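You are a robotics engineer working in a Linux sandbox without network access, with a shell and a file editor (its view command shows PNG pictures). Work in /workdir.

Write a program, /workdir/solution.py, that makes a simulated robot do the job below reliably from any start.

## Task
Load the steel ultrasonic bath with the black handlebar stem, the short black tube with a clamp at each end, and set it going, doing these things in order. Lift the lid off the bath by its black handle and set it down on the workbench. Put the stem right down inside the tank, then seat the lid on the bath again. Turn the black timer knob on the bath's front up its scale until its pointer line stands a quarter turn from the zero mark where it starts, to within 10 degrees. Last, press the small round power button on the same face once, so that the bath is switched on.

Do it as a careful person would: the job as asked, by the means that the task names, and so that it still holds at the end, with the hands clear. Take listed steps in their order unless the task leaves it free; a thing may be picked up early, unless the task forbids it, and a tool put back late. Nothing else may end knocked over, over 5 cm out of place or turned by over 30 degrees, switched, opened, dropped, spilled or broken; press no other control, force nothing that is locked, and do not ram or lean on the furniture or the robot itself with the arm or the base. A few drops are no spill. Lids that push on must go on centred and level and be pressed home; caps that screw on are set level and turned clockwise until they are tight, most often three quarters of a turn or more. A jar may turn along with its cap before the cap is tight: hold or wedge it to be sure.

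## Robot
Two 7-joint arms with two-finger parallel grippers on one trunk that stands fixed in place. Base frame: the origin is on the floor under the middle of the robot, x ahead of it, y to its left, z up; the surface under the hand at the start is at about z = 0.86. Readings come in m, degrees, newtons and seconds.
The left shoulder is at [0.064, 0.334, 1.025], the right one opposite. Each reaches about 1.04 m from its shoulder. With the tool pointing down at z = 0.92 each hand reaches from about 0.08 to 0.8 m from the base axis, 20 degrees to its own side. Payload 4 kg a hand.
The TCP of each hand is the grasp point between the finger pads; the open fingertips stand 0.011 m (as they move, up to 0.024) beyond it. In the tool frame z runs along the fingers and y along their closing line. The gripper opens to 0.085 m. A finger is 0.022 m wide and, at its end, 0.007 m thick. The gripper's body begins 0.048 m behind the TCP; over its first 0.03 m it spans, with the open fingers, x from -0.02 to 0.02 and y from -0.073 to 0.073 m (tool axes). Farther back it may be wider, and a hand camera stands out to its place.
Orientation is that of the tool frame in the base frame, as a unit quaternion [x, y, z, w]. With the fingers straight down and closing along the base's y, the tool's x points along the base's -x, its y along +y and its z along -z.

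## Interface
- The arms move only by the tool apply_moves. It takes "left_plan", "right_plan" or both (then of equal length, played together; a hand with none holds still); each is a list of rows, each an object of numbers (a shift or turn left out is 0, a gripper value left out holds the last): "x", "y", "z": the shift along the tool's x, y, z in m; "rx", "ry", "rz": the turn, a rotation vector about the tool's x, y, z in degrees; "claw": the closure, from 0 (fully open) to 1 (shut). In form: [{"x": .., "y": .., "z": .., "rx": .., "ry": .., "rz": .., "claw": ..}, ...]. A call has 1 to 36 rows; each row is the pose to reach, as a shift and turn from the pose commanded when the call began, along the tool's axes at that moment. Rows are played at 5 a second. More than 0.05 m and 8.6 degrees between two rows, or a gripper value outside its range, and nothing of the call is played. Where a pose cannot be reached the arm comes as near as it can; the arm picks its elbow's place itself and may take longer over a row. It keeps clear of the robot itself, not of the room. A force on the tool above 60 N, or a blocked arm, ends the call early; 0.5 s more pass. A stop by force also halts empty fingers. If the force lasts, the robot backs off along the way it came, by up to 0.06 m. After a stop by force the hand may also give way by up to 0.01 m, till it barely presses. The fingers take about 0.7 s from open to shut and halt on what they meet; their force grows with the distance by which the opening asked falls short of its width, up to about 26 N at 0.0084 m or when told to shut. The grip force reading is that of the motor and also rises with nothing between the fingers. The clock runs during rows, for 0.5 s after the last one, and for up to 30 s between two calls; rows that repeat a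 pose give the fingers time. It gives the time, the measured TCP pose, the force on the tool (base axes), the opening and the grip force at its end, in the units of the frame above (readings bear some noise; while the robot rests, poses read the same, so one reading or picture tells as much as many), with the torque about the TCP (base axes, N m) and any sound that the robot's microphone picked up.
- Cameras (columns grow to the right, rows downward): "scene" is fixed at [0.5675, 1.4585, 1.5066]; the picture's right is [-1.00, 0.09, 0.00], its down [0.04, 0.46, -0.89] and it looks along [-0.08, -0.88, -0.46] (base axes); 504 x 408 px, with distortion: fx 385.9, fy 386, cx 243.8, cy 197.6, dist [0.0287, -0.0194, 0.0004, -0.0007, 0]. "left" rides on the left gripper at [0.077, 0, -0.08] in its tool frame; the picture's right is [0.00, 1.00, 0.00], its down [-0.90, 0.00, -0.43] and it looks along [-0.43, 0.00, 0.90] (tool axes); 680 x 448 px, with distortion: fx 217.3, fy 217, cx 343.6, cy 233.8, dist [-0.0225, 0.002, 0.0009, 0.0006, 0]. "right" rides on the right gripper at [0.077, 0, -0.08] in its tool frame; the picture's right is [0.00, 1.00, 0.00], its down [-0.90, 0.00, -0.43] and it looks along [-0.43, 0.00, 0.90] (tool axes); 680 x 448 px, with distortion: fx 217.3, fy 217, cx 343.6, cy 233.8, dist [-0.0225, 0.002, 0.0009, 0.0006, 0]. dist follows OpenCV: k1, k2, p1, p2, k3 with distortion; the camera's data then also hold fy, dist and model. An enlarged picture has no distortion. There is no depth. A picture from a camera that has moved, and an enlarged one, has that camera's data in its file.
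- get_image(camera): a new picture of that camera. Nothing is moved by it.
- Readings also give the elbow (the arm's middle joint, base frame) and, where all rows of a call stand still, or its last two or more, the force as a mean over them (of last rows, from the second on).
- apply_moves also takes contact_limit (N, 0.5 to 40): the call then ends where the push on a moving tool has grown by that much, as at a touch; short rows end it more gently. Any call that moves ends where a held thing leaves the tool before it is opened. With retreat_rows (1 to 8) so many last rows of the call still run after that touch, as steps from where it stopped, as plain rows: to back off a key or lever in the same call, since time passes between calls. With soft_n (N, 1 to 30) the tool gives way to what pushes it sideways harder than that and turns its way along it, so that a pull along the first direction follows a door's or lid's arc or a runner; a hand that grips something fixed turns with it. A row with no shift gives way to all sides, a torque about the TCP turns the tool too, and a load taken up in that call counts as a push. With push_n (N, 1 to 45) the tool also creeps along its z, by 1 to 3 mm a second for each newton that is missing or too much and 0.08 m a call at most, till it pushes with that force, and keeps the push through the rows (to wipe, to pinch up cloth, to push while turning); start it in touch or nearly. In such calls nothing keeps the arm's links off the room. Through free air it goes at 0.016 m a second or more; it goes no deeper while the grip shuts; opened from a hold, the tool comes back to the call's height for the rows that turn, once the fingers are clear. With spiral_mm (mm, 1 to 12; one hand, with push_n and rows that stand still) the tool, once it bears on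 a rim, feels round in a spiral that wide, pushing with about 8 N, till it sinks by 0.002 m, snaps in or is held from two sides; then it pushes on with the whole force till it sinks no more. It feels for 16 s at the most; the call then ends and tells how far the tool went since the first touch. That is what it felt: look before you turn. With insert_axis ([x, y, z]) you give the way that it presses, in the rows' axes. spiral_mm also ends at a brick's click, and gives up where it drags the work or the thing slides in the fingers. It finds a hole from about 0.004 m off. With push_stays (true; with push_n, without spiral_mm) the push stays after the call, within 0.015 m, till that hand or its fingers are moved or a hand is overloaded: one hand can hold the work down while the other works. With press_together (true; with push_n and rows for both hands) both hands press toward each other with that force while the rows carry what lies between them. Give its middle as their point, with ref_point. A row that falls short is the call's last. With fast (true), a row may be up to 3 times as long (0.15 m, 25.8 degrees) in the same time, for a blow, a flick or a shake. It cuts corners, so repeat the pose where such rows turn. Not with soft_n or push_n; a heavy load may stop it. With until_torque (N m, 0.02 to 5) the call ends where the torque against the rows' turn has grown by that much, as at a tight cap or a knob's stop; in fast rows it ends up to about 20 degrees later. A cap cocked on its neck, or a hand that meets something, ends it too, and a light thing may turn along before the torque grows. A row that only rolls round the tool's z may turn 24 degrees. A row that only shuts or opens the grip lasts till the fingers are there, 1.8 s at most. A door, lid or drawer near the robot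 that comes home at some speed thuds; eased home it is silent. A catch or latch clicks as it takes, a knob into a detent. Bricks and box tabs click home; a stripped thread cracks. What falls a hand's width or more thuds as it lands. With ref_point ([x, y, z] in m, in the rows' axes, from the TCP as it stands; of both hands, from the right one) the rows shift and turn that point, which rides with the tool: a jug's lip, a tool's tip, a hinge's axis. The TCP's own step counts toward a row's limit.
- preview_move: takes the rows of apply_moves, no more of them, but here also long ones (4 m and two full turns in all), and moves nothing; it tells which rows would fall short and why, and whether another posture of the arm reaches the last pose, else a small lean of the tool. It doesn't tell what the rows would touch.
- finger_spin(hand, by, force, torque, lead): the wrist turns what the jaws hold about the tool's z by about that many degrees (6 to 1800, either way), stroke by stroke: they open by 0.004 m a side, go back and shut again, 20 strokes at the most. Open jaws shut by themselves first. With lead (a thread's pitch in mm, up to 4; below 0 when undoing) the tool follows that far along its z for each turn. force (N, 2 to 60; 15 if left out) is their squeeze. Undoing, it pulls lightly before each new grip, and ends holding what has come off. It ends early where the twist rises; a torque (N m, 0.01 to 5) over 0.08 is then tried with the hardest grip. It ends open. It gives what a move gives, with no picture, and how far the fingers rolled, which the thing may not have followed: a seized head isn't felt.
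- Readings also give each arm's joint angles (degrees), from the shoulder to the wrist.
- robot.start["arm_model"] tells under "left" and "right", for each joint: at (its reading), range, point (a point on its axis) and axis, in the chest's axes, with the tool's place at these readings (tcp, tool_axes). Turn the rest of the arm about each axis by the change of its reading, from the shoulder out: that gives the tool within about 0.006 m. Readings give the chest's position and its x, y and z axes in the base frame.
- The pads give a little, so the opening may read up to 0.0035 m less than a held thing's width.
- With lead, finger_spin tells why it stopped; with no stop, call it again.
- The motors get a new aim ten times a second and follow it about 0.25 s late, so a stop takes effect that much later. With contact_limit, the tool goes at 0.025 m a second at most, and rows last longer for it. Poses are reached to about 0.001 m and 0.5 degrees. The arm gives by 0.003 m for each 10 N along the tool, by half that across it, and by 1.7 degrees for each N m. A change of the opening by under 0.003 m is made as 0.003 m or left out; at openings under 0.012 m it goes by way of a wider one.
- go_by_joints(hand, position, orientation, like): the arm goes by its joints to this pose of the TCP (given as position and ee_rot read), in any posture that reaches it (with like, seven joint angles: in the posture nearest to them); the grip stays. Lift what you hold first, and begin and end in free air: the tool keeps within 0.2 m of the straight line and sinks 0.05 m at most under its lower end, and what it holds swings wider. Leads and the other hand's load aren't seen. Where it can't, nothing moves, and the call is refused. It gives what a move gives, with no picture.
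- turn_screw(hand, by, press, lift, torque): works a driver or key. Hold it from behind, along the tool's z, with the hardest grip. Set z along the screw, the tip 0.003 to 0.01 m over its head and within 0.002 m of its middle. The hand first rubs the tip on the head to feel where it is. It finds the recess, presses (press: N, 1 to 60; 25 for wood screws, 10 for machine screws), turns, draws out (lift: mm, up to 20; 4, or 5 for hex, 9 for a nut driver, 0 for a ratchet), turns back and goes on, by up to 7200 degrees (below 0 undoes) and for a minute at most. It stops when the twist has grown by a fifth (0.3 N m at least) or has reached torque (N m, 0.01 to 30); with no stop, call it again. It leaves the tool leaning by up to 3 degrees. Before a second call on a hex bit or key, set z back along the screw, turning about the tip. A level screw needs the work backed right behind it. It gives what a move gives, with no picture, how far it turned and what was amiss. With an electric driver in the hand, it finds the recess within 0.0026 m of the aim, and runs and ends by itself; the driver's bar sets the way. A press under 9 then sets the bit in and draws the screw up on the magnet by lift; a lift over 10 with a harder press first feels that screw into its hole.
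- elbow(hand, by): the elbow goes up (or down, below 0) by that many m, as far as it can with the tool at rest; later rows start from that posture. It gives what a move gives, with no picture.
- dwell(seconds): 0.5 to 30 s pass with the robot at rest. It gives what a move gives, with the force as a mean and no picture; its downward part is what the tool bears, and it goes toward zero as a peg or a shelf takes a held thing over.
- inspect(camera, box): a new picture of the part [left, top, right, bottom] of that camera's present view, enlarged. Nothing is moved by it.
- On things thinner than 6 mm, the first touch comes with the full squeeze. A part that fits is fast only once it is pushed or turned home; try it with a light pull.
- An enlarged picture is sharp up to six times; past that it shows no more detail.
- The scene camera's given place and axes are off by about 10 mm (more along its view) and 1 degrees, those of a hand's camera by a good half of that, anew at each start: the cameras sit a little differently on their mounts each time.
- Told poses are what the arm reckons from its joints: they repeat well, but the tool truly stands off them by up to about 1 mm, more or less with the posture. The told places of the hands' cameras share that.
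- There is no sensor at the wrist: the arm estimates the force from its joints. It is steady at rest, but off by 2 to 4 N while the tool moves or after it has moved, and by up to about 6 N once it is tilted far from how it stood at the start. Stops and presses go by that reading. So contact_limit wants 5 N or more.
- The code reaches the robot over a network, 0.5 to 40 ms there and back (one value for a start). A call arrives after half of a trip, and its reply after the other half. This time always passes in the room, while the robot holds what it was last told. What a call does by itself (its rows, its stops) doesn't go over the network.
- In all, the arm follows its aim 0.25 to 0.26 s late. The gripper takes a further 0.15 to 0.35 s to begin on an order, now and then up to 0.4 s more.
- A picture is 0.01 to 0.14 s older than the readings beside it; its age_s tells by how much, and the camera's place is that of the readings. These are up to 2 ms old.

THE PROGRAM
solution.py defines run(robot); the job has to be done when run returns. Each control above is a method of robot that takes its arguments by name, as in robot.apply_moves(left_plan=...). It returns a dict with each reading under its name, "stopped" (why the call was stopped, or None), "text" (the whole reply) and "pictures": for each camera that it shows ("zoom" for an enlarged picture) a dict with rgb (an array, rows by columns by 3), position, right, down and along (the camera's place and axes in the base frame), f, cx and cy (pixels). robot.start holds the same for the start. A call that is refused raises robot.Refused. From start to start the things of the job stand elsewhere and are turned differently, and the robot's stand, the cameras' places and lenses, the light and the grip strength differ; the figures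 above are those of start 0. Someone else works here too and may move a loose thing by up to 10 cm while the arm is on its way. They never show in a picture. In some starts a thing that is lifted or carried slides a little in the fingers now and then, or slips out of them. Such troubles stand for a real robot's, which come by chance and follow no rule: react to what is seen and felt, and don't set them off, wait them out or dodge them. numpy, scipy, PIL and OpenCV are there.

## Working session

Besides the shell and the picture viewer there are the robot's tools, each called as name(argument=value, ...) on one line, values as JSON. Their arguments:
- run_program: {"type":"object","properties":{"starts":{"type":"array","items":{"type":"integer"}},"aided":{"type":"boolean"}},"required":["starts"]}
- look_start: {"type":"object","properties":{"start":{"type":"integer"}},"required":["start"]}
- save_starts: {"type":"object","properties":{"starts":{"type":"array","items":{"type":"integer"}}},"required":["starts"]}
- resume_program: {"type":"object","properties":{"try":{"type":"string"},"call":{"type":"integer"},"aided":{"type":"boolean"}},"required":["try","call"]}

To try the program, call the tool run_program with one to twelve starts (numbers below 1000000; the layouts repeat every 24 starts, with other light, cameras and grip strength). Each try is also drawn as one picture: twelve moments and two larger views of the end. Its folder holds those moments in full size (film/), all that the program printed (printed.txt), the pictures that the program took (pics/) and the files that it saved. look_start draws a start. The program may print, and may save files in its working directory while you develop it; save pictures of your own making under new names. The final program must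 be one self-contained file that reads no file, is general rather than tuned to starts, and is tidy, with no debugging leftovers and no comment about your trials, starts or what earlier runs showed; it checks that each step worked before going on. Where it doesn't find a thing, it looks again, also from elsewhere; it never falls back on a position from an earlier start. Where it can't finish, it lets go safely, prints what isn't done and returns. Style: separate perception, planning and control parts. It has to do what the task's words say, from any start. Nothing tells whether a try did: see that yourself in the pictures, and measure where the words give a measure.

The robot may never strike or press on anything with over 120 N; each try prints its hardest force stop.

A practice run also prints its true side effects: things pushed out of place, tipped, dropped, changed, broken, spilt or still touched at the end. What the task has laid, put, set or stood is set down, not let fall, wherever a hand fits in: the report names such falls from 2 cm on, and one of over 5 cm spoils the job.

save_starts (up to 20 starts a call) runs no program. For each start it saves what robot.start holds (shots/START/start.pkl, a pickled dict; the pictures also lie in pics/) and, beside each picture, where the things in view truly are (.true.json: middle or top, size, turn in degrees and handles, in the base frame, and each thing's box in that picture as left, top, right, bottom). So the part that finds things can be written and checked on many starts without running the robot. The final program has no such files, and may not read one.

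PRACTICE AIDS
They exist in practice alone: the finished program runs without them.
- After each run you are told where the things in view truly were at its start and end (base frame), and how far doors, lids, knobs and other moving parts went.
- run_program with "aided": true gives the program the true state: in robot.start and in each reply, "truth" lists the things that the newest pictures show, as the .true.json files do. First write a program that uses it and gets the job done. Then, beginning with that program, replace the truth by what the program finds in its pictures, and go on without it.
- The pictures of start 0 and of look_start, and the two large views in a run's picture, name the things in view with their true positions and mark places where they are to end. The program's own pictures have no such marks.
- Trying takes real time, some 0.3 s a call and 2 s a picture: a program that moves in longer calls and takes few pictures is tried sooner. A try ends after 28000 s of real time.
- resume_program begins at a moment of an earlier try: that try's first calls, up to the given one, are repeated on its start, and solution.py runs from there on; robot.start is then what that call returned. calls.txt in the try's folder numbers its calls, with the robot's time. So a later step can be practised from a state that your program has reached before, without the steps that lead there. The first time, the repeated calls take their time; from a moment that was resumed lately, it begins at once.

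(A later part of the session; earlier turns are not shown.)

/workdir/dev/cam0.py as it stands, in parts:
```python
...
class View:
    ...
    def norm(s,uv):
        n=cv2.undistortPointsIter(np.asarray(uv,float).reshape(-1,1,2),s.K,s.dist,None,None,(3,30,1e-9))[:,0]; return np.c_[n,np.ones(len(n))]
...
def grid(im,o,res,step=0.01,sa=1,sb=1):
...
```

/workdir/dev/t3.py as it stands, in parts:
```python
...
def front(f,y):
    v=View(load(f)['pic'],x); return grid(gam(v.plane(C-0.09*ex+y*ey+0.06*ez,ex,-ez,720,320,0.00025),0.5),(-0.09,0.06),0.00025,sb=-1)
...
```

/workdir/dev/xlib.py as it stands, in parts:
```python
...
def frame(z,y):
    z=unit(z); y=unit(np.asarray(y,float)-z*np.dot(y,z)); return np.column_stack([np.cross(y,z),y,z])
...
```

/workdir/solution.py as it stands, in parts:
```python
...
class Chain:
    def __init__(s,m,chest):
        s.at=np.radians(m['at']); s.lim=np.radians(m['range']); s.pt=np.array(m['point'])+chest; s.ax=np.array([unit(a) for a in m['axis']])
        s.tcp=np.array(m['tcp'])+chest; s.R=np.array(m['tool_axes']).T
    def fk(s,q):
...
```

View /workdir/view/t.png

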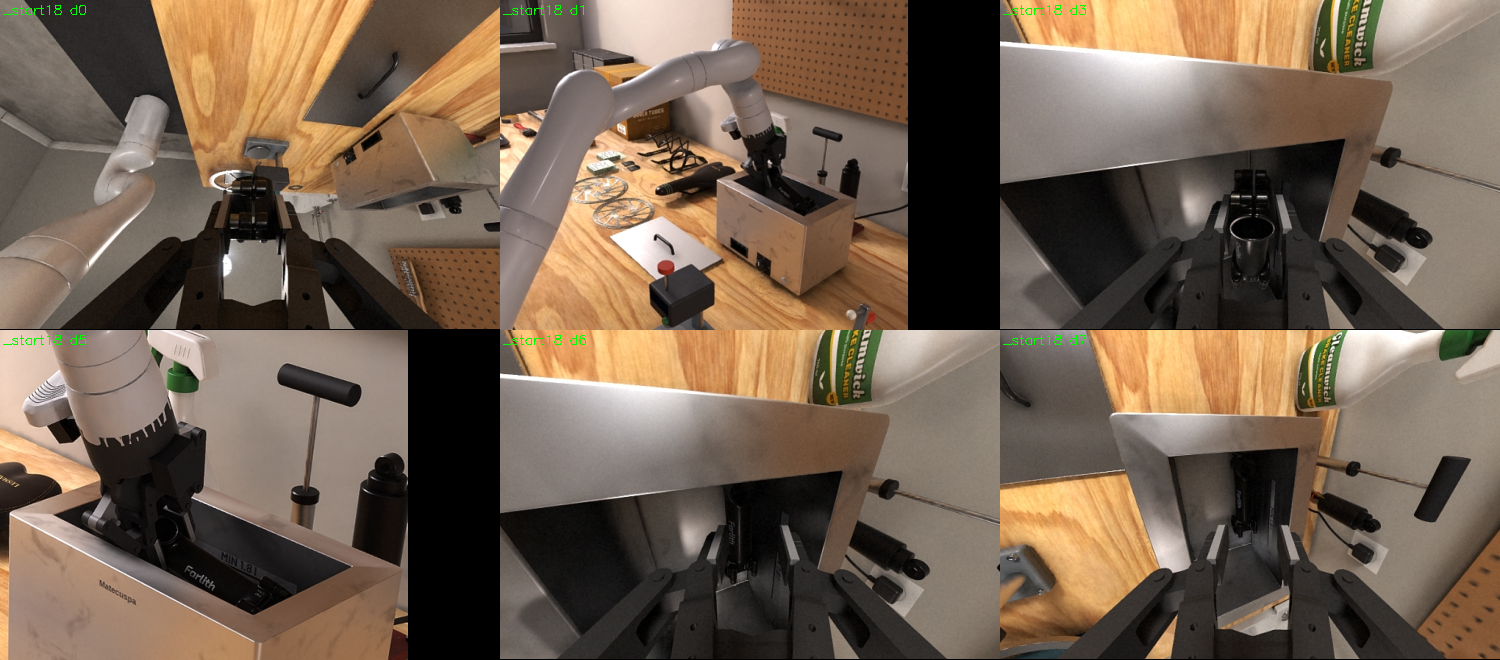

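```bash
cd /workdir; mkdir -p src; cat > src/10_base.py <<'E'
"""Load the ultrasonic bath with the handlebar stem, set its timer and switch it on.

Parts of this file: geometry, shapes, perception, planning, control, the job.
Poses are 4 x 4 matrices (or stacks of them) in the base frame; lengths are in
metres and angles in degrees unless a comment says otherwise.
"""
from collections import namedtuple
from functools import lru_cache
from itertools import product

import cv2
import numpy as np
from scipy import ndimage
from scipy.optimize import least_squares
from scipy.spatial.transform import Rotation


class Trouble(Exception):
    """A step did not work out."""


# =============================================================================
# Geometry
# =============================================================================

X, Y, Z = np.eye(3)


def unit(v):
    v = np.asarray(v, float)
    return v / np.maximum(np.linalg.norm(v, axis=-1, keepdims=True), 1e-12)


def pose(position=(0.0, 0.0, 0.0), rotation=np.eye(3)):
    position, rotation = np.asarray(position, float), np.asarray(rotation, float)
    T = np.zeros(np.broadcast_shapes(position.shape[:-1], rotation.shape[:-2]) + (4, 4))
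    T[..., :3, :3], T[..., :3, 3], T[..., 3, 3] = rotation, position, 1.0
    return T


def shift(x=0.0, y=0.0, z=0.0):
    return pose(np.stack(np.broadcast_arrays(x, y, z), -1))


def spin(vectors):
    """The pure turn by these rotation vectors (radians)."""
    vectors = np.asarray(vectors, float)
    matrices = Rotation.from_rotvec(vectors.reshape(-1, 3)).as_matrix()
    return pose(rotation=matrices.reshape(vectors.shape[:-1] + (3, 3)))


def turn(axis, degrees):
    return spin(np.radians(np.asarray(degrees, float))[..., None] * axis)


def flat_pose(x, y, z, yaw):
    return shift(x, y, z) @ turn(Z, yaw)


def inverse(T):
    return np.linalg.inv(T)


def place(T, points):
    """Points (n x 3) of a frame, seen from outside; one set for each pose."""
    return np.asarray(points, float) @ np.swapaxes(T[..., :3, :3], -1, -2) + T[..., None, :3, 3]


def origin(T):
    return T[..., :3, 3]


def rotation_vector(T):
    """The turn of each pose, in radians."""
    vectors = Rotation.from_matrix(T[..., :3, :3].reshape(-1, 3, 3)).as_rotvec()
    return vectors.reshape(T.shape[:-2] + (3,))


def gap(A, B):
    """Distance and angle between two poses."""
    step = inverse(A) @ B
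    return (np.linalg.norm(origin(step), axis=-1),
            np.degrees(np.linalg.norm(rotation_vector(step), axis=-1)))


def bearing(v):
    return np.degrees(np.arctan2(v[..., 1], v[..., 0]))


def yaw_of(T):
    return bearing(T[..., :3, 0])


def tilt_of(T):
    return np.degrees(np.arccos(np.clip(T[..., 2, 2], -1.0, 1.0)))


def wrap(degrees, period=360.0):
    return (degrees + period / 2) % period - period / 2


def raised(T, height):
    return shift(z=height) @ T


def densify(poses, step=0.03, angle=6.0):
    """Evenly spaced poses along straight legs through the given ones."""
    dense = [poses[0]]
    for start, end in zip(poses[:-1], poses[1:]):
        leg = inverse(start) @ end
        distance, degrees = gap(start, end)
        count = max(1, int(np.ceil(max(distance / step, degrees / angle))))
        share = np.arange(1, count + 1)[:, None] / count
        dense.extend(start @ pose(share * origin(leg)) @ spin(share * rotation_vector(leg)))
    return np.array(dense)


def along(corners, spacing, closed=False):
    """Points along a polyline, no farther apart than the spacing."""
    corners = np.asarray(corners, float)
    if closed:
        corners = np.vstack([corners, corners[:1]])
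    legs = [np.linspace(a, b, int(np.ceil(np.linalg.norm(b - a) / spacing)) + 1)[:-1]
            for a, b in zip(corners[:-1], corners[1:])]
    return np.vstack(legs if closed else legs + [corners[-1:]])


def circle(centre, a, b, radius, count):
    angles = np.linspace(0, 2 * np.pi, count, endpoint=False)[:, None]
    return np.asarray(centre) + radius * (np.cos(angles) * a + np.sin(angles) * b)


def box_distance(points, low, high):
    """Signed distance from an upright box."""
    beyond = np.maximum(np.subtract(low, points), np.subtract(points, high))
    return np.linalg.norm(np.maximum(beyond, 0), axis=-1) + np.minimum(beyond.max(-1), 0)


E
cat > src/20_shapes.py <<'E'
# =============================================================================
# Shapes of the hand and of the things, each in its own frame
# =============================================================================

BENCH_HEIGHT = 0.86
FULL_OPENING = 0.085
PAD_HALF_WIDTH = 0.011
WRIST_TO_TCP = 0.31

# Bath: origin on the bench under its middle, x to the right along its front, y to its back.
BATH_HALF = np.array([0.135, 0.088])
BATH_FOOT, BATH_TOP = 0.012, 0.180
FRONT = -BATH_HALF[1]
TANK_HALF = np.array([0.107, 0.060])
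TANK_FLOOR = 0.060
DIAL_PLATE = (0.0125, 0.0545, 0.012, 0.0535)  # left, right, bottom, top
DISPLAY = (-0.0775, -0.0165, 0.019, 0.0475)
KNOB = np.array([0.0335, FRONT, 0.032])
KNOB_RADIUS, KNOB_LENGTH = 0.011, 0.016
BUTTON = np.array([0.094, FRONT, 0.026])
BUTTON_HEIGHT, BUTTON_TRAVEL = 0.005, 0.002

# Lid: origin in the middle of its underside, x along the handle.
LID_HALF = np.array([0.131, 0.084])
LID_THICKNESS = 0.003
HANDLE_HEIGHT, HANDLE_HALF_LENGTH, HANDLE_RADIUS = 0.026, 0.042, 0.0045

# Stem: origin in its middle, x towards the handlebar clamp, z along the steerer clamp.
# Each part is a cylinder: one end, the other end, radius.
STEM_PARTS = (
    ((-0.050, 0.0, 0.0), (0.054, 0.0, 0.0), 0.0155),
    ((-0.0505, 0.0, -0.020), (-0.0505, 0.0, 0.020), 0.0152),
    ((0.054, -0.019, 0.0), (0.054, 0.019, 0.0), 0.017),
    ((-0.068, -0.012, 0.011), (-0.068, 0.008, 0.011), 0.004),
    ((-0.068, -0.012, -0.011), (-0.068, 0.008, -0.011), 0.004),
) + tuple(((0.044, y, z), (0.070, y, z), 0.0045) for y in (-0.014, 0.014) for z in (-0.0165, 0.0165))
STEM_HALF_LENGTH, STEM_REST_HEIGHT = 0.072, 0.021


def finger_swing(opening):
    """How far the finger links have swung from fully open, in radians."""
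    return np.arccos((opening / 2 - 0.0057) / 0.0575) - np.arctan2(0.044, 0.037)


def fingertip(opening):
    """How far the fingertips stand beyond the TCP."""
    swing = finger_swing(opening)
    return 0.011 + 0.037 * np.sin(swing) + 0.044 * (np.cos(swing) - 1)


@lru_cache(maxsize=None)
def hand_parts(opening, spacing=0.005):
    """Surface points of the hand's convex parts, in the tool frame."""
    def slab(outline, half_thickness):
        yz = along(outline, spacing, closed=True)
        return np.vstack([np.c_[np.full(len(yz), x), yz] for x in (-half_thickness, half_thickness)])

    def link(a, b, radius, half_thickness):
        ends = np.vstack([circle(end, X[:2], Y[:2], radius, 10) for end in (a, b)])
        return slab(ends[cv2.convexHull(ends.astype(np.float32), returnPoints=False)[:, 0]], half_thickness)

    def block(xz, half_width):
        xz = along(xz, 2 * spacing, closed=True)
        ys = along([[-half_width], [half_width]], 3 * spacing)[:, 0]
        return np.vstack([np.c_[xz[:, 0], np.full(len(xz), y), xz[:, 1]] for y in ys])

    swing, tip, half = finger_swing(opening), fingertip(opening), opening / 2
    joint = (half + 0.0255, tip - 0.051)
    knuckle = (0.0306 + 0.0315 * np.cos(swing) + 0.0061 * np.sin(swing),
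               -0.0835 + 0.0315 * np.sin(swing) - 0.0061 * np.cos(swing))
    finger = [
        slab([(half, tip), (half + 0.0075, tip), (half + 0.0075, tip - 0.038), (half, tip - 0.038)],
             PAD_HALF_WIDTH),
        slab([(half + 0.007, tip - 0.005), (half + 0.0135, tip - 0.008), (half + 0.0135, tip - 0.04),
              (half + 0.007, tip - 0.04)], 0.008),
        link((half + 0.0075, tip - 0.0445), joint, 0.006, 0.0135),
        link(joint, knuckle, 0.0062, 0.014),
        link((half + 0.0075, tip - 0.0445), (0.0132, -0.0775), 0.006, 0.0195),
    ]
    palm = slab([(-0.02, -0.048), (0.02, -0.048), (0.042, -0.085), (0.0375, -0.1), (-0.0375, -0.1),
                 (-0.042, -0.085)], 0.02)
    camera = block([(0.064, -0.094), (0.087, -0.083), (0.099, -0.106), (0.076, -0.118)], 0.016)
    back_box = block([(-0.033, -0.084), (-0.056, -0.084), (-0.056, -0.123), (-0.033, -0.123)], 0.02)
    wrist_housing = block([(0.035, -0.138), (0.082, -0.138), (0.082, -0.172), (0.035, -0.172)], 0.046)
    body = np.vstack([circle((0, 0, z), X, Y, 0.038, 14) for z in np.arange(-0.1, -0.27, -0.02)])
    wrist = np.vstack([circle((0, 0, z), X, Y, 0.05, 12) for z in (-0.28, -0.31, -0.34)])
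    return finger + [part * (1, -1, 1) for part in finger] + [palm, camera, back_box, wrist_housing, body, wrist]


def hand_points(opening, spacing=0.005):
    return np.vstack(hand_parts(round(opening, 3), spacing))


def cylinder_rims(start, end, radius, count=16):
    axis = unit(np.subtract(end, start))
    a = unit(np.cross(axis, X if abs(axis[0]) < 0.9 else Y))
    return np.vstack([circle(centre, a, np.cross(axis, a), radius, count) for centre in (start, end)])


STEM_POINTS = np.vstack([cylinder_rims(*part, count=10) for part in STEM_PARTS]
                        + [circle((x, 0, 0), Y, Z, STEM_PARTS[0][2], 10) for x in np.arange(-0.03, 0.04, 0.01)])


def rectangle(half, z):
    return np.array([(sx * half[0], sy * half[1], z) for sx, sy in ((-1, -1), (1, -1), (1, 1), (-1, 1))])


def on_front(left, right, bottom, top):
    return np.array([(left, FRONT, bottom), (right, FRONT, bottom), (right, FRONT, top), (left, FRONT, top)])


def housing_distance(points):
    """Signed distance from the bath's housing with its open tank, in the bath's frame."""
    outer = box_distance(points, (*-BATH_HALF, 0.0), (*BATH_HALF, BATH_TOP))
    from_wall = np.min(TANK_HALF - np.abs(points[..., :2]), axis=-1)
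    over_rim = points[..., 2] - BATH_TOP
    inner = np.where(over_rim > 0, np.hypot(from_wall, over_rim), from_wall)
    inner = np.minimum(inner, points[..., 2] - TANK_FLOOR)
    return np.where(from_wall > 0, np.maximum(inner, outer), np.maximum(outer, np.minimum(from_wall, outer + 1e9)))


def lid_distance(points):
    """Signed distance from the lid with its handle, in the lid's frame."""
    plate = box_distance(points, (*-LID_HALF, 0.0), (*LID_HALF, LID_THICKNESS))
    reach = (HANDLE_HALF_LENGTH + HANDLE_RADIUS, HANDLE_RADIUS)
    return np.minimum(plate, box_distance(points, (*np.negative(reach), 0.0), (*reach, HANDLE_HEIGHT + HANDLE_RADIUS)))


E
sed -i 's/np.maximum(outer, np.minimum(from_wall, outer + 1e9)))/np.maximum(outer, from_wall))/' src/20_shapes.py
cat > src/30_view.py <<'E'
# =============================================================================
# Perception: pictures
# =============================================================================

class Mount:
    """Where a hand camera truly sits, relative to its told place."""

    def __init__(self):
        self.error = np.eye(4)


class View:
    """One picture of a hand camera, with the means to relate it to space."""

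    def __init__(self, picture, mount, tool, opening):
        self.rgb = np.ascontiguousarray(picture["rgb"])
        u, _, vt = np.linalg.svd(np.column_stack([picture[k] for k in ("right", "down", "along")]))
        self.told = pose(picture["position"], u @ vt)
        self.mount = mount
        self.focal = np.array([picture["f"], picture.get("fy", picture["f"])])
        self.centre = np.array([picture["cx"], picture["cy"]])
        self.distortion = np.array(picture.get("dist", np.zeros(5)), float)
        self.size = np.array(self.rgb.shape[1::-1])
        self.log = np.log(self.rgb.astype(np.float32) + 6.0)
        self.colour = cv2.GaussianBlur(self.log, (0, 0), 0.8)
        self.grey = self.colour.mean(axis=2)
        self.clear = self._clear_of_hand(tool, opening)

    @property
    def camera(self):
        return self.told @ self.mount.error

    @property
    def eye(self):
        return origin(self.camera)

    def _clear_of_hand(self, tool, opening):
        covered = np.zeros(self.grey.shape, np.uint8)
        for part in hand_parts(round(opening, 3))[:11]:
            pixels, depth = self.project(place(tool, part))
            if (depth > 0.01).any():
                hull = cv2.convexHull(np.clip(pixels[depth > 0.01], -4000, 4000).astype(np.int32))
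                cv2.fillConvexPoly(covered, hull, 1)
        reach = int(0.05 * self.focal[0])
        return cv2.distanceTransform(1 - covered, cv2.DIST_L2, 3) > reach

    def project(self, points):
        """Pixels and depths of points."""
        camera = self.camera
        local = (points - origin(camera)) @ camera[:3, :3]
        depth = local[..., 2]
        x, y = (local[..., k] / np.maximum(depth, 1e-3) for k in (0, 1))
        k1, k2, p1, p2, k3 = self.distortion
        r2 = np.minimum(x * x + y * y, 5.0)
        radial = 1 + r2 * (k1 + r2 * (k2 + r2 * k3))
        tangential = x * x + y * y < 5.0
        bent = np.stack([x * radial + tangential * (2 * p1 * x * y + p2 * (r2 + 2 * x * x)),
                         y * radial + tangential * (2 * p2 * x * y + p1 * (r2 + 2 * y * y))], -1)
        return bent * self.focal + self.centre, depth

    def rays(self, pixels):
        """Directions of pixels in the camera's own axes."""
        matrix = np.array([[self.focal[0], 0, self.centre[0]], [0, self.focal[1], self.centre[1]], [0, 0, 1]])
        flat = cv2.undistortPointsIter(np.asarray(pixels, float).reshape(-1, 1, 2), matrix, self.distortion,
                                       None, None, (cv2.TERM_CRITERIA_COUNT, 12, 0))[:, 0]
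        return np.c_[flat, np.ones(len(flat))]

    def shows(self, pixels, depth=1.0):
        """Which pixels lie in the picture and are not covered by the hand."""
        inside = np.all((pixels >= 2) & (pixels <= self.size - 3), axis=-1) & (depth > 0.02)
        index = np.clip(np.rint(pixels), 0, self.size - 1).astype(int)
        return inside & self.clear[index[..., 1], index[..., 0]]

    def look_up(self, image, points):
        """The image's values at points in space, and which of them are in view."""
        pixels, depth = self.project(points)
        return sample(image, pixels), self.shows(pixels, depth)


def sample(image, pixels):
    """Bilinear values of an image at pixels of any array shape."""
    flat = np.clip(pixels, -10, 10000).reshape(-1, 2).astype(np.float32)
    count, width = len(flat), 1024
    flat = np.vstack([flat, np.zeros((width - count % width, 2), np.float32)]).reshape(-1, width, 2)
    values = cv2.remap(image, flat, None, cv2.INTER_LINEAR, borderMode=cv2.BORDER_REPLICATE)
    return values.reshape((-1,) + image.shape[2:])[:count].reshape(pixels.shape[:-1] + image.shape[2:])


def level_grid(low, high, cell, z):
    """Points (nx x ny x 3) of a level grid."""
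    xs, ys = (np.arange(a, b, cell) for a, b in zip(low, high))
    return np.stack(np.broadcast_arrays(xs[:, None], ys[None, :], z), -1)


E
cat > dev/common.py <<'E'
import sys,glob,pickle,json,time
src=''.join(open(f).read() for f in sorted(glob.glob('/workdir/src/*.py')))
open('/workdir/dev/_all.py','w').write(src)
from _all import *
def load(f): return pickle.load(open(f,'rb'))
def truth(s):
    T={}
    for c in ['scene','left','right']:
        for t in json.load(open(f'/workdir/shots/{s%24}/pics/000_{c}.true.json'))['things']: T[t['name']]=t
    return T
def tpose(t,z): return flat_pose(t['centre'][0],t['centre'][1],z,t['yaw'])
def rpose(r,h): return pose(r[h+'_position'],Rotation.from_quat(r[h+'_ee_rot']).as_matrix())
def start_view(s,h):
    d=load(f'/workdir/shots/{s}/start.pkl'); return View(d['pictures'][h],Mount(),rpose(d,h),d[h+'_width'])
def dots(im,v,P,col=(0,255,0),sc=1):
    uv,d=v.project(np.asarray(P).reshape(-1,3))
    for u in uv[d>0.01]:
        if abs(u).max()<5000: cv2.circle(im,tuple(int(round(k)) for k in (u+0.5)*sc-0.5),0 if sc==1 else 1,col,-1)
def tile(ims,cols,f='view/t.png'):
    ims=list(ims)
    while len(ims)%cols: ims.append(np.zeros_like(ims[0]))
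    cv2.imwrite('/workdir/'+f,np.vstack([np.hstack(ims[i:i+cols]) for i in range(0,len(ims),cols)])[:,:,::-1])
E
cat > dev/t4.py <<'E'
from common import *
ims=[]
for s,h in((0,'right'),(6,'left'),(14,'right'),(1,'right')):
    v=start_view(s,h); im=v.rgb.copy(); im[~v.clear]=im[~v.clear]//2+np.array([0,0,100],np.uint8)
    B=tpose(truth(s)['ultrasonic bath'],0.86)
    dots(im,v,place(B,np.vstack([along(on_front(*DIAL_PLATE),0.005,True),along(on_front(*DISPLAY),0.005,True),along(rectangle(BATH_HALF,0.18),0.01,True)])))
    ims.append(im)
tile(ims,2)
E
python3 dev/t4.py
```

```text
(no output)
```

View /workdir/view/t.png

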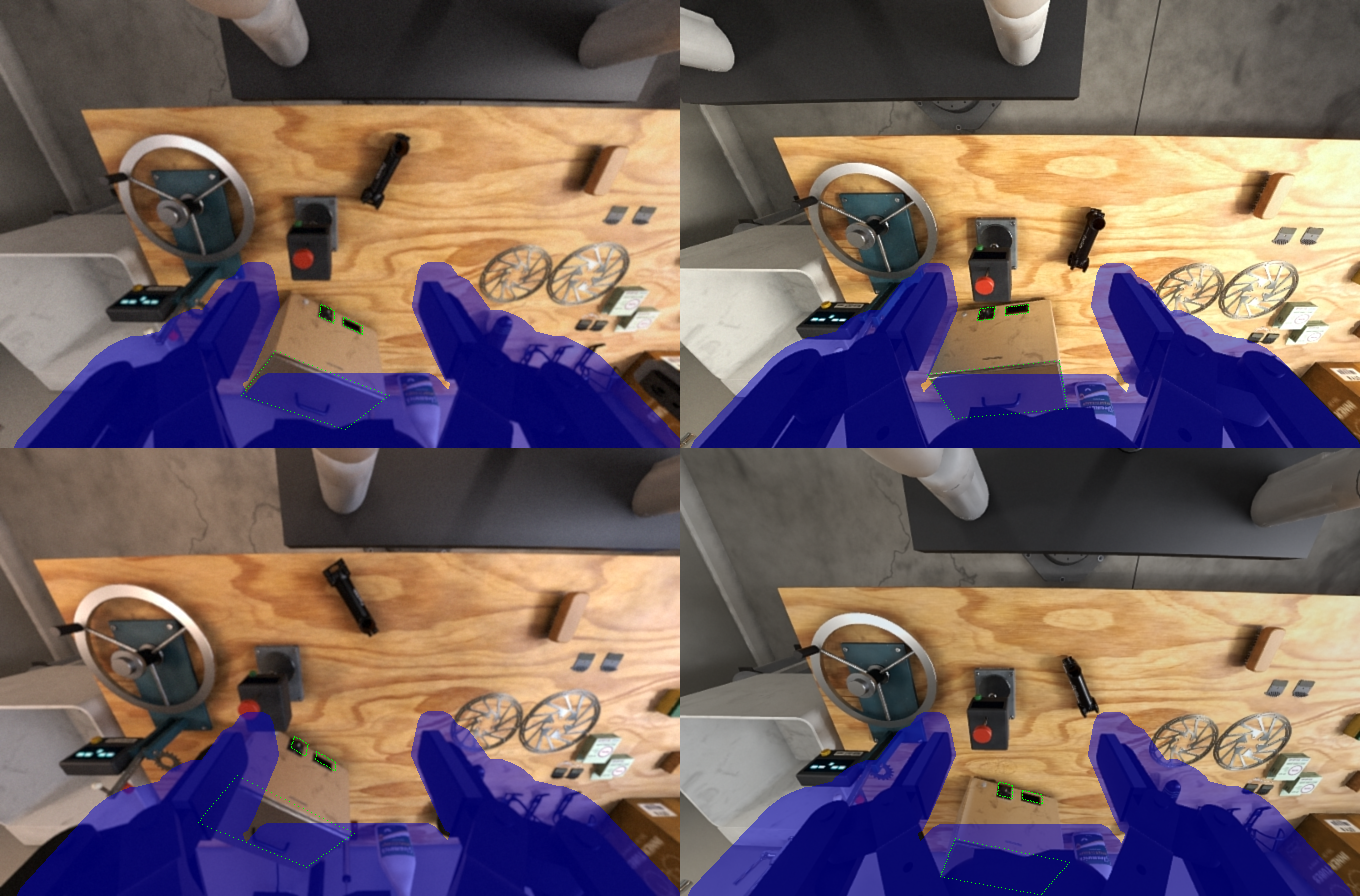

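```bash
cd /workdir; python3 - <<'E'
s=open('src/20_shapes.py').read()
s=s.replace("(-0.042, -0.085)], 0.02)","(-0.042, -0.085)], 0.011)")
open('src/20_shapes.py','w').write(s)
E
cat > src/40_match.py <<'E'
# =============================================================================
# Perception: finding a known shape
# =============================================================================

Found = namedtuple("Found", "pose score")
# Edge points of a shape as one camera sees it: a point on the edge, a point beside it that
# tells the outward side, and whether the inward side has to be the darker one.
Edges = namedtuple("Edges", "points outward dark")


def contrast_score(views, poses, dark, light, full=0.6, hidden=0.3):
    """How well, from -1 to 1, each pose puts the dark points on darker pixels than their light partners."""
    total, weight = np.zeros(len(poses)), np.zeros(len(poses))
    inner, outer = place(poses, dark), place(poses, light)
    for view in views:
        low, seen_low = view.look_up(view.grey, inner)
        high, seen_high = view.look_up(view.grey, outer)
        seen = seen_low & seen_high
        total += (np.clip((high - low) / full, -1, 1) * seen).sum(-1)
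        weight += seen.sum(-1) + hidden / len(views) * (~seen).sum(-1)
    return total / weight


def dark_spots(views, low, high, cell, z, span):
    """Grid points at height z that are darker than their surroundings in most views that show them."""
    grid = level_grid(low, high, cell, z)
    votes, shown = np.zeros(grid.shape[:2]), np.zeros(grid.shape[:2])
    for view in views:
        grey, seen = view.look_up(view.grey, grid)
        around = ndimage.maximum_filter(np.where(seen, grey, 0), int(span / cell))
        votes += seen & (grey < around - 0.6)
        shown += seen
    return grid[votes > 0.6 * shown]


def best_distinct(poses, scores, count, apart=0.03):
    kept = []
    for i in np.argsort(-scores)[:200 * count]:
        if all(np.linalg.norm(origin(poses[i]) - origin(poses[j])) > apart for j in kept):
            kept.append(i)
        if len(kept) == count:
            break
    return poses[kept]


def climb(score, start, steps):
    """The best pose near the start, by ever finer level shifts and turns."""
    moves = np.array(list(product((0, -1, 1, -2, 2), repeat=3)), float)
    for length, degrees in steps:
        poses = pose(origin(start) + length * moves * (1, 1, 0)) @ turn(Z, degrees * moves[:, 2]) \
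            @ pose(rotation=start[:3, :3])
        scores = score(poses)
        start = poses[np.argmax(scores)]
    return Found(start, float(scores.max()))


def outline_edges(corners, spacing, dark, sides=(0, 1, 2, 3), inset=0.003):
    """Edges along chosen sides of a flat quadrangle."""
    points, outward = [], []
    for side in sides:
        a, b = corners[side], corners[(side + 1) % 4]
        run = along([a + inset * unit(b - a), b - inset * unit(b - a)], spacing)
        points.append(run)
        outward.append(run + 0.002 * unit((a + b) / 2 - corners.mean(0)))
    points = np.vstack(points)
    return Edges(points, np.vstack(outward), np.full(len(points), dark))


def joined(edge_sets):
    return Edges(*(np.concatenate(part) for part in zip(*edge_sets)))


def find_edges(view, T, edges, tangents, reach):
    """For each edge point the strongest step in the picture across the edge, within reach (m).

    Gives which points are in view, which found a step, where (pixels), and the pixel normals.
    """
    pixels, depth = view.project(place(T, edges.points))
    tangent = unit(view.project(place(T, edges.points + 0.001 * tangents))[0] - pixels)
    normal = np.stack([-tangent[:, 1], tangent[:, 0]], -1)
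    side = np.sum((view.project(place(T, edges.outward))[0] - pixels) * normal, -1)
    normal *= np.where(side < 0, -1, 1)[:, None]
    span = np.maximum(2.0, reach * view.focal[0] / np.maximum(depth, 0.03))
    offsets = np.linspace(-1, 1, 41) * span[:, None]
    line = pixels[:, None] + offsets[..., None] * normal[:, None]
    step = sum(sample(view.colour, line + k * tangent[:, None] + normal[:, None])
               - sample(view.colour, line + k * tangent[:, None] - normal[:, None]) for k in (-1.5, 0, 1.5)) / 3
    linear = np.exp(sample(view.grey, line))
    strength = np.where(edges.dark[:, None], step.mean(-1), np.sqrt((step ** 2).mean(-1)))
    rank = strength * linear * (1 - 0.4 * np.linspace(-1, 1, 41) ** 2)
    best = np.argmax(rank, axis=1)
    rows = np.arange(len(best))
    seen = view.shows(line[:, 0], depth) & view.shows(line[:, -1], depth)
    hit = seen & (strength[rows, best] > 0.06) & (best > 0) & (best < 40)
    return seen, hit, line[rows, best], normal


def fit_edges(views, start, edges_for, reaches, freedom=(0, 1, 5), tolerance=0.0012):
    """Refine a pose till the shape's edges lie on those in the pictures.

    edges_for(eye) gives the edges seen from a point of the shape's frame. freedom lists the
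    coordinates that may change: shifts along x, y, z (0 to 2) and turns about them (3 to 5).
    The score is the share of the edge points in view that end within the tolerance.
    """
    def moved(T, values):
        change = np.zeros(6)
        change[list(freedom)] = values
        return pose(origin(T) + change[:3]) @ spin(change[3:] * 10) @ pose(rotation=T[:3, :3])

    def misses(values, T, matches):
        out = []
        for view, points, pixels, normal in matches:
            predicted, depth = view.project(place(moved(T, values), points))
            out.append(np.sum((predicted - pixels) * normal, -1) * depth / view.focal[0])
        return np.concatenate(out)

    T, score = start, 0.0
    for reach in reaches:
        matches, shown = [], 0
        for view in views:
            edges, tangents = edges_for(place(inverse(T), [view.eye])[0])
            seen, hit, pixels, normal = find_edges(view, T, edges, tangents, reach)
            matches.append((view, edges.points[hit], pixels[hit], normal[hit]))
            shown += seen.sum()
        if sum(len(match[1]) for match in matches) < 20:
            return Found(T, 0.0)
        fit = least_squares(misses, np.zeros(len(freedom)), args=(T, matches), loss="cauchy",
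                            f_scale=reach / 4, x_scale=1e-3, max_nfev=15)
        T, score = moved(T, fit.x), np.sum(np.abs(fit.fun) < tolerance) / shown
    return Found(T, float(score))


E
python3 - <<'E'
s=open('/workdir/src/40_match.py').read()
s=s.replace('''# Edge points of a shape as one camera sees it: a point on the edge, a point beside it that
# tells the outward side, and whether the inward side has to be the darker one.
Edges = namedtuple("Edges", "points outward dark")''','''# Edge points of a shape as one camera sees it, each with the edge's direction, its outward
# side, and whether the inward side has to be the darker one.
Edges = namedtuple("Edges", "points tangents outward dark")''')
a=s.index('def outline_edges'); b=s.index('def joined')
s=s[:a]+'''def straight_edge(a, b, outward, dark, spacing):
    points = along([a, b], spacing)
    return Edges(points, *(np.tile(unit(v), (len(points), 1)) for v in (np.subtract(b, a), outward)),
                 np.full(len(points), dark))


def outline_edges(corners, dark, spacing, sides=(0, 1, 2, 3), inset=0.004):
    """Edges along chosen sides of a rectangle."""
    ends = [(corners[side], corners[(side + 1) % 4]) for side in sides]
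    return joined([straight_edge(a + inset * unit(b - a), b - inset * unit(b - a),
                                 (a + b) / 2 - corners.mean(0), dark, spacing) for a, b in ends])


def tube_edges(a, b, radius, eye, spacing):
    """The two outlines of a dark round bar."""
    axis = unit(np.subtract(b, a))
    sight = eye - a - axis * np.dot(eye - a, axis)
    share = radius / np.linalg.norm(sight)
    sides = [share * unit(sight) + sign * np.sqrt(1 - share ** 2) * unit(np.cross(axis, sight)) for sign in (-1, 1)]
    return joined([straight_edge(a + radius * side, b + radius * side, side, True, spacing) for side in sides])


'''+s[b:]
s=s.replace("def find_edges(view, T, edges, tangents, reach)","def find_edges(view, T, edges, reach)").replace("0.001 * tangents","0.001 * edges.tangents").replace("place(T, edges.outward)","place(T, edges.points + 0.001 * edges.outward)")
s=s.replace("edges, tangents = edges_for","edges = edges_for").replace("find_edges(view, T, edges, tangents, reach)","find_edges(view, T, edges, reach)")
open('/workdir/src/40_match.py','w').write(s)
E
cat > src/50_things.py <<'E'
# =============================================================================
# Perception: the bath
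# =============================================================================

def bath_probes():
    """Pairs of a black and a steel-coloured point on the bath's front."""
    dark, light = [], []
    for panel in (DIAL_PLATE, DISPLAY):
        rim = outline_edges(on_front(*panel), True, 0.009, sides=(1, 2, 3), inset=0.006)
        dark.append(rim.points - 0.005 * rim.outward)
        light.append(rim.points + 0.006 * rim.outward)
    dark = np.vstack(dark)
    bare = [(x, FRONT, z) for x in np.linspace(-0.12, 0.12, 5) for z in (0.07, 0.11, 0.15)]
    bare += [(x, FRONT, 0.035) for x in (-0.12, -0.1, 0.075, 0.12)]
    return np.vstack([dark, dark[np.arange(len(bare)) * 3 % len(dark)]]), np.vstack(light + [bare])


def bath_edges(eye, is_open):
    edges = [outline_edges(on_front(*DIAL_PLATE), True, 0.002, sides=(1, 2, 3)),
             outline_edges(on_front(*DISPLAY), True, 0.003)]
    if eye[1] > FRONT - 0.04:
        edges = []
    if is_open:
        edges.append(outline_edges(rectangle(TANK_HALF, BATH_TOP), False, 0.005))
    edges.append(outline_edges(rectangle(BATH_HALF, BATH_TOP), False, 0.008, inset=0.012))
    return joined(edges)


def search_bath(views, bench, low, high):
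    """The best match of the bath's front, with its knob between two corners of the bench."""
    dark, light = bath_probes()
    views = [view for view in views if view.eye[2] > bench + BATH_TOP / 2]
    spots = dark_spots(views, low, high, 0.006, bench + KNOB[2], 0.07)
    if not len(spots):
        return Found(np.eye(4), 0.0)
    poses = (pose(spots)[:, None] @ turn(Z, np.arange(-170, -9, 5.0)) @ pose(-KNOB)).reshape(-1, 4, 4)
    for stride, keep in ((9, 20000), (3, 3000), (1, 3000)):
        scores = contrast_score(views, poses, dark[::stride], light[::stride])
        order = np.argsort(-scores)[:keep]
        poses, scores = poses[order], scores[order]

    def score(at_knob):
        return contrast_score(views, at_knob @ pose(-KNOB), dark, light, full=1.0)

    best = max((climb(score, T @ pose(KNOB), ((0.003, 3.0), (0.0015, 1.5), (0.001, 0.7)))
                for T in best_distinct(poses, scores, 8)), key=lambda found: found.score)
    return Found(best.pose @ pose(-KNOB), best.score)


E
cat > dev/t5.py <<'E'
from common import *
for s in range(24):
    B=tpose(truth(s)['ultrasonic bath'],0.86); out=f'{s:2d}'
    for h in ('left','right'):
        v=start_view(s,h); t=time.time(); f=search_bath([v],0.86,(0.35,-0.9),(1.0,0.9))
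        out+=f' | {h} {f.score:.2f} d={gap(f.pose,B)[0]*1000:5.0f} a={wrap(yaw_of(f.pose)-yaw_of(B)):5.1f} t={time.time()-t:.1f}'
    print(out)
E
python3 dev/t5.py
```

```text
 0 | left 0.66 d=  545 a= 21.5 t=5.5 | right 0.96 d=    4 a=  0.2 t=0.6
 1 | left 0.77 d=  414 a=-45.8 t=0.7 | right 0.99 d=    7 a= -0.7 t=4.7
 2 | left 0.68 d=  464 a= -7.5 t=1.0 | right 1.00 d=   12 a=  4.0 t=0.9
 3 | left 0.75 d=  285 a= -0.5 t=0.7 | right 0.99 d=   15 a= -2.0 t=3.7
 4 | left 0.68 d=  545 a= 21.0 t=1.1 | right 0.97 d=    6 a=  1.2 t=1.0
 5 | left 0.78 d=   12 a=  2.2 t=1.7 | right 1.00 d=   13 a= -1.5 t=2.5
 6 | left 1.00 d=    2 a=  0.0 t=0.6 | right 0.85 d=    8 a= -0.8 t=0.5
 7 | left 0.59 d=  612 a= 76.0 t=0.9 | right 0.85 d=    1 a=  0.0 t=0.6
 8 | left 0.65 d=  458 a= 28.7 t=0.7 | right 0.95 d=   13 a= -0.3 t=0.8
 9 | left 0.64 d=  527 a=-35.5 t=1.7 | right 1.00 d=    8 a=  1.5 t=2.5
10 | left 0.63 d=   20 a=  1.5 t=2.3 | right 1.00 d=   14 a=  0.0 t=1.0
11 | left 0.65 d=  417 a=124.5 t=1.1 | right 0.99 d=   17 a= -0.5 t=1.1
12 | left 0.67 d=  396 a= 60.5 t=1.0 | right 1.00 d=   20 a= -1.5 t=0.9
13 | left 0.76 d=  403 a=-46.5 t=1.2 | right 1.00 d=    4 a=  2.7 t=2.6
14 | left 0.56 d= 1362 a= 47.5 t=1.0 | right 0.95 d=   10 a=  1.2 t=2.6
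15 | left 0.82 d=    8 a=  2.2 t=2.7 | right 0.97 d=    3 a=  0.2 t=0.8
16 | left 0.77 d=  341 a= -7.3 t=1.2 | right 0.94 d=   27 a=  0.0 t=1.0
17 | left 0.71 d=  316 a=-19.7 t=1.1 | right 0.99 d=   18 a=  2.4 t=0.8
18 | left 0.68 d=  457 a=-14.0 t=0.9 | right 0.97 d=    1 a= -1.0 t=3.3
19 | left 0.93 d=    8 a=  0.5 t=2.3 | right 0.98 d=    3 a=  0.0 t=0.8
20 | left 0.69 d=  492 a=-17.3 t=0.9 | right 1.00 d=   14 a=  1.3 t=4.1
21 | left 0.67 d=  395 a=101.3 t=0.8 | right 0.91 d=    9 a= -1.7 t=2.2
22 | left 0.76 d=  388 a=-49.5 t=1.0 | right 1.00 d=   14 a= -2.0 t=1.0
23 | left 0.77 d=  421 a=-49.7 t=1.7 | right 0.96 d=   14 a=  0.2 t=5.6
```

```bash
cd /workdir; cat > src/60_kin.py <<'E'
# =============================================================================
# Planning: the arm
# =============================================================================

DOWN = turn(Y, 180.0)


def tool_attitude(heading, lean, roll):
    """Fingers down, leaning forward along the heading; with no roll the camera is behind and below."""
    return turn(Z, heading) @ turn(Y, 180.0 - np.asarray(lean, float)) @ turn(Z, roll)


def backed(T, distance):
    return T @ shift(z=-distance)


class Chain:
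    """One arm's kinematics, for many postures at once. Joint angles are in radians."""

    LONGEST_STRETCH = 0.724  # from shoulder to wrist, with the elbow still a little bent

    def __init__(self, model, chest):
        self.reference = np.radians(model["at"])
        self.limits = np.radians(model["range"])
        self.points = place(chest, model["point"])
        self.axes = unit(np.array(model["axis"]) @ chest[:3, :3].T)
        u, _, vt = np.linalg.svd(np.transpose(model["tool_axes"]))
        self.tool = chest @ pose(model["tcp"], u @ vt)
        self.shoulder = np.array([*self.points[0, :2], self.points[1, 2]])

    def forward(self, q):
        """Tool poses, and each joint's point and axis."""
        R, t = np.tile(np.eye(3), (len(q), 1, 1)), np.zeros((len(q), 3))
        points, axes = [], []
        for point, axis, angle in zip(self.points, self.axes, (q - self.reference).T):
            points.append(R @ point + t)
            axes.append(R @ axis)
            K = np.cross(np.eye(3), axis)
            R = R @ (np.eye(3) + np.sin(angle)[:, None, None] * K + (1 - np.cos(angle))[:, None, None] * (K @ K))
            t = points[-1] - R @ point
        return pose(t, R) @ self.tool, np.stack(points, 1), np.stack(axes, 1)

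    def solve(self, q, goal, rounds):
        """Damped steps towards the goal. Gives the postures, what is left of the error, and the elbows."""
        for _ in range(rounds + 1):
            T, points, axes = self.forward(q)
            error = np.c_[origin(goal) - origin(T), 0.3 * rotation_vector(goal @ inverse(T))]
            J = np.concatenate([np.cross(axes, origin(T)[:, None] - points), 0.3 * axes], -1)
            step = (J @ np.linalg.solve(np.swapaxes(J, 1, 2) @ J + 1e-4 * np.eye(6), error[..., None]))[..., 0]
            step *= np.minimum(1, 0.4 / (np.abs(step).max(1, keepdims=True) + 1e-9))
            q = np.clip(q + step, *self.limits.T)
        return q, np.linalg.norm(error, axis=1), points[:, 3]

    def track(self, q, path):
        """The least freedom, in degrees, that each posture keeps while the tool follows the path."""
        freedom = np.full(len(q), 90.0)
        side = np.sign(self.shoulder[1])
        for goal in path:
            q, error, elbow = self.solve(q, goal, 3)
            to_limit = np.degrees(np.minimum(q - self.limits[:, 0], self.limits[:, 1] - q)).min(1)
            elbow_room = 300 * np.minimum(elbow[:, 2] - self.shoulder[2] - 0.1, side * elbow[:, 1] + 0.02)
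            freedom = np.minimum(freedom, np.minimum(to_limit, elbow_room) - 5000 * np.maximum(error - 0.002, 0))
        return freedom

    def posture_for(self, waypoints, present):
        """The posture in which to begin a path, near the present one if that is as good, and its freedom."""
        path = densify(waypoints, 0.04, 10.0)
        wrist = origin(backed(path[0], WRIST_TO_TCP))
        towards = np.radians(bearing(wrist - self.shoulder))
        sign = np.sign(self.axes[0, 2])
        seeds = [(sign * towards + swivel, 0.5, swivel, 1.3, forearm, bend, roll)
                 for swivel, (forearm, bend), roll in product(
                     (0, -0.5, 0.5, -1.1, 1.1), ((0, 1.1), (-2, -0.8), (2, -0.8)), (-2, 0, 2))]
        q, error, _ = self.solve(np.vstack([present, seeds]), path[0], 25)
        q = q[error < 0.002]
        if not len(q):
            return present, -90.0
        freedom = self.track(q, path)
        best = np.argmax(np.minimum(freedom, 25) - 0.04 * np.degrees(np.abs(q - present)).max(1))
        return q[best], float(freedom[best])

    def stretch(self, T):
        """By how much the wrist of each tool pose lies beyond the arm's comfortable reach."""
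        return np.linalg.norm(origin(backed(T, WRIST_TO_TCP)) - self.shoulder, axis=-1) - self.LONGEST_STRETCH


E
cat > src/70_arm.py <<'E'
# =============================================================================
# Control
# =============================================================================

class Arm:
    """One arm with its gripper and camera."""

    MOST_ROWS = 36

    def __init__(self, robot, side):
        self.robot, self.side = robot, side
        self.reading = robot.start
        self.mount = Mount()
        chest = pose(robot.start["chest position"], np.transpose(robot.start["chest axes"]))
        self.chain = Chain(robot.start["arm_model"][side], chest)

    def _value(self, name):
        return np.array(self.reading[f"{self.side}_{name}"], float)

    @property
    def tool(self):
        return pose(self._value("position"), Rotation.from_quat(self._value("ee_rot")).as_matrix())

    @property
    def joints(self):
        return np.radians(self._value("joint angles"))

    @property
    def opening(self):
        return float(self._value("width"))

    @property
    def force(self):
        return self._value("force")

    def view_of(self, picture):
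        return View(picture, self.mount, self.tool, min(self.opening, FULL_OPENING))

    def look(self):
        return self.view_of(self.robot.get_image(camera=self.side)["pictures"][self.side])

    def look_closer(self, view, points):
        """An enlarged picture of the part of the present view that holds these points."""
        pixels = view.project(points)[0]
        middle = (pixels.min(0) + pixels.max(0)) / 2
        half = view.size / 2 * np.clip((np.ptp(pixels, axis=0) / view.size).max(), 0.17, 1.0)
        middle = np.clip(middle, half, view.size - half)
        box = [int(v) for v in (*(middle - half), *(middle + half))]
        return self.view_of(self.robot.inspect(camera=self.side, box=box)["pictures"]["zoom"])

    def wait(self, seconds=0.6):
        self.reading = self.robot.dwell(seconds=seconds)

    def play(self, steps, opening=None, **options):
        """One call of rows, each a pose relative to the tool. Gives the reason of a stop, or None."""
        rows = [dict(zip(("x", "y", "z", "rx", "ry", "rz"), map(float, (*origin(T), *np.degrees(rotation_vector(T))))))
                for T in steps]
        if opening is not None:
            for row in rows:
                row["claw"] = float(np.clip(1 - opening / FULL_OPENING, 0, 1))
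        self.reading = self.robot.apply_moves(**{f"{self.side}_plan": rows}, **options)
        return self.reading["stopped"]

    def set_opening(self, opening):
        self.play([np.eye(4)], opening)

    def move(self, *waypoints, step=0.03, angle=6.0, **options):
        """Straight legs through the waypoints. Gives the reason of a stop, or None."""
        path = densify([self.tool, *waypoints], step, angle)[1:]
        while len(path):
            steps = inverse(self.tool) @ path[:self.MOST_ROWS]
            too_far = np.flatnonzero(gap(np.eye(4), steps)[1] > 120)
            count = too_far[0] if len(too_far) else len(steps)
            stop = self.play(steps[:count], **options)
            distance, degrees = gap(self.tool, path[count - 1])
            if stop or distance > 0.012 or degrees > 2.5:
                return stop or "the arm fell short"
            path = path[count:]
        return None

    def go(self, *waypoints, **options):
        """A move that has to arrive."""
        stop = self.move(*waypoints, **options)
        if stop:
            raise Trouble(stop)

    def go_exactly(self, goal, **options):
        self.go(goal, **options)
        for _ in range(2):
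            distance, degrees = gap(self.tool, goal)
            if distance > 0.0008 or degrees > 0.5:
                self.go(goal)

    def travel(self, waypoints):
        """Go by the joints to the first waypoint, in a posture that can follow the rest."""
        posture, freedom = self.chain.posture_for(waypoints, self.joints)
        if freedom < 0:
            raise Trouble("no posture of the arm reaches there")
        goal = waypoints[0]
        try:
            self.reading = self.robot.go_by_joints(
                hand=self.side, position=origin(goal).tolist(),
                orientation=Rotation.from_matrix(goal[:3, :3]).as_quat().tolist(),
                like=np.degrees(posture).tolist())
        except self.robot.Refused as refusal:
            raise Trouble(str(refusal)) from refusal
        if self.reading["stopped"]:
            raise Trouble(self.reading["stopped"])


E
cat > dev/tail_survey.py <<'E'
def survey_poses(chain,bath):
    knob=place(bath,[KNOB])[0]
    stations=[(-0.30,-0.16,0.36,10,40),(-0.33,0.02,0.33,0,90),(-0.28,0.24,0.33,10,60),(-0.12,0.26,0.31,12,120),
              (-0.14,0.08,0.33,15,175),(-0.17,-0.06,0.33,12,215),(-0.13,-0.2,0.33,15,270),(-0.2,-0.12,0.33,45,320),(-0.2,0.2,0.3,45,50)]
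    out=[]
    for dx,dy,h,lean,roll in stations:
        p=np.array([min(max(knob[0]+dx,0.3),0.58),knob[1]+dy,BENCH_HEIGHT+h])
        out.append(pose(p)@tool_attitude(bearing(p-chain.shoulder),lean,roll))
    return out
def run(robot):
    import pickle,time
    arms=[Arm(robot,s) for s in('left','right')]
    f=max((search_bath([a.view_of(robot.start['pictures'][a.side])],0.86,(0.35,-0.9),(1.0,0.9)) for a in arms),key=lambda f:f.score)
    arm,idle=sorted(arms,key=lambda a:np.linalg.norm(a.chain.shoulder-origin(f.pose)))
    side=np.sign(idle.chain.shoulder[1])
    idle.travel([shift(0.3,side*0.52,1.22)@tool_attitude(0,0,-side*60)])
    print('idle',idle.reading['time_s'],np.degrees(idle.joints).round())
    data=[]
    for T in survey_poses(arm.chain,f.pose):
        try: arm.travel([T])
        except Trouble as e: print('TROUBLE',e); continue
        r=robot.get_image(camera=arm.side); data.append((r['pictures'][arm.side],arm.tool,arm.opening))
        print(arm.reading['time_s'],np.degrees(arm.joints).round(),np.round(gap(arm.tool,T),4))
    pickle.dump(dict(data=data,side=arm.side,rough=f.pose,start=robot.start),open('survey.pkl','wb'))
E
cat src/*.py dev/tail_survey.py > solution.py
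```

```text
(no output)
```

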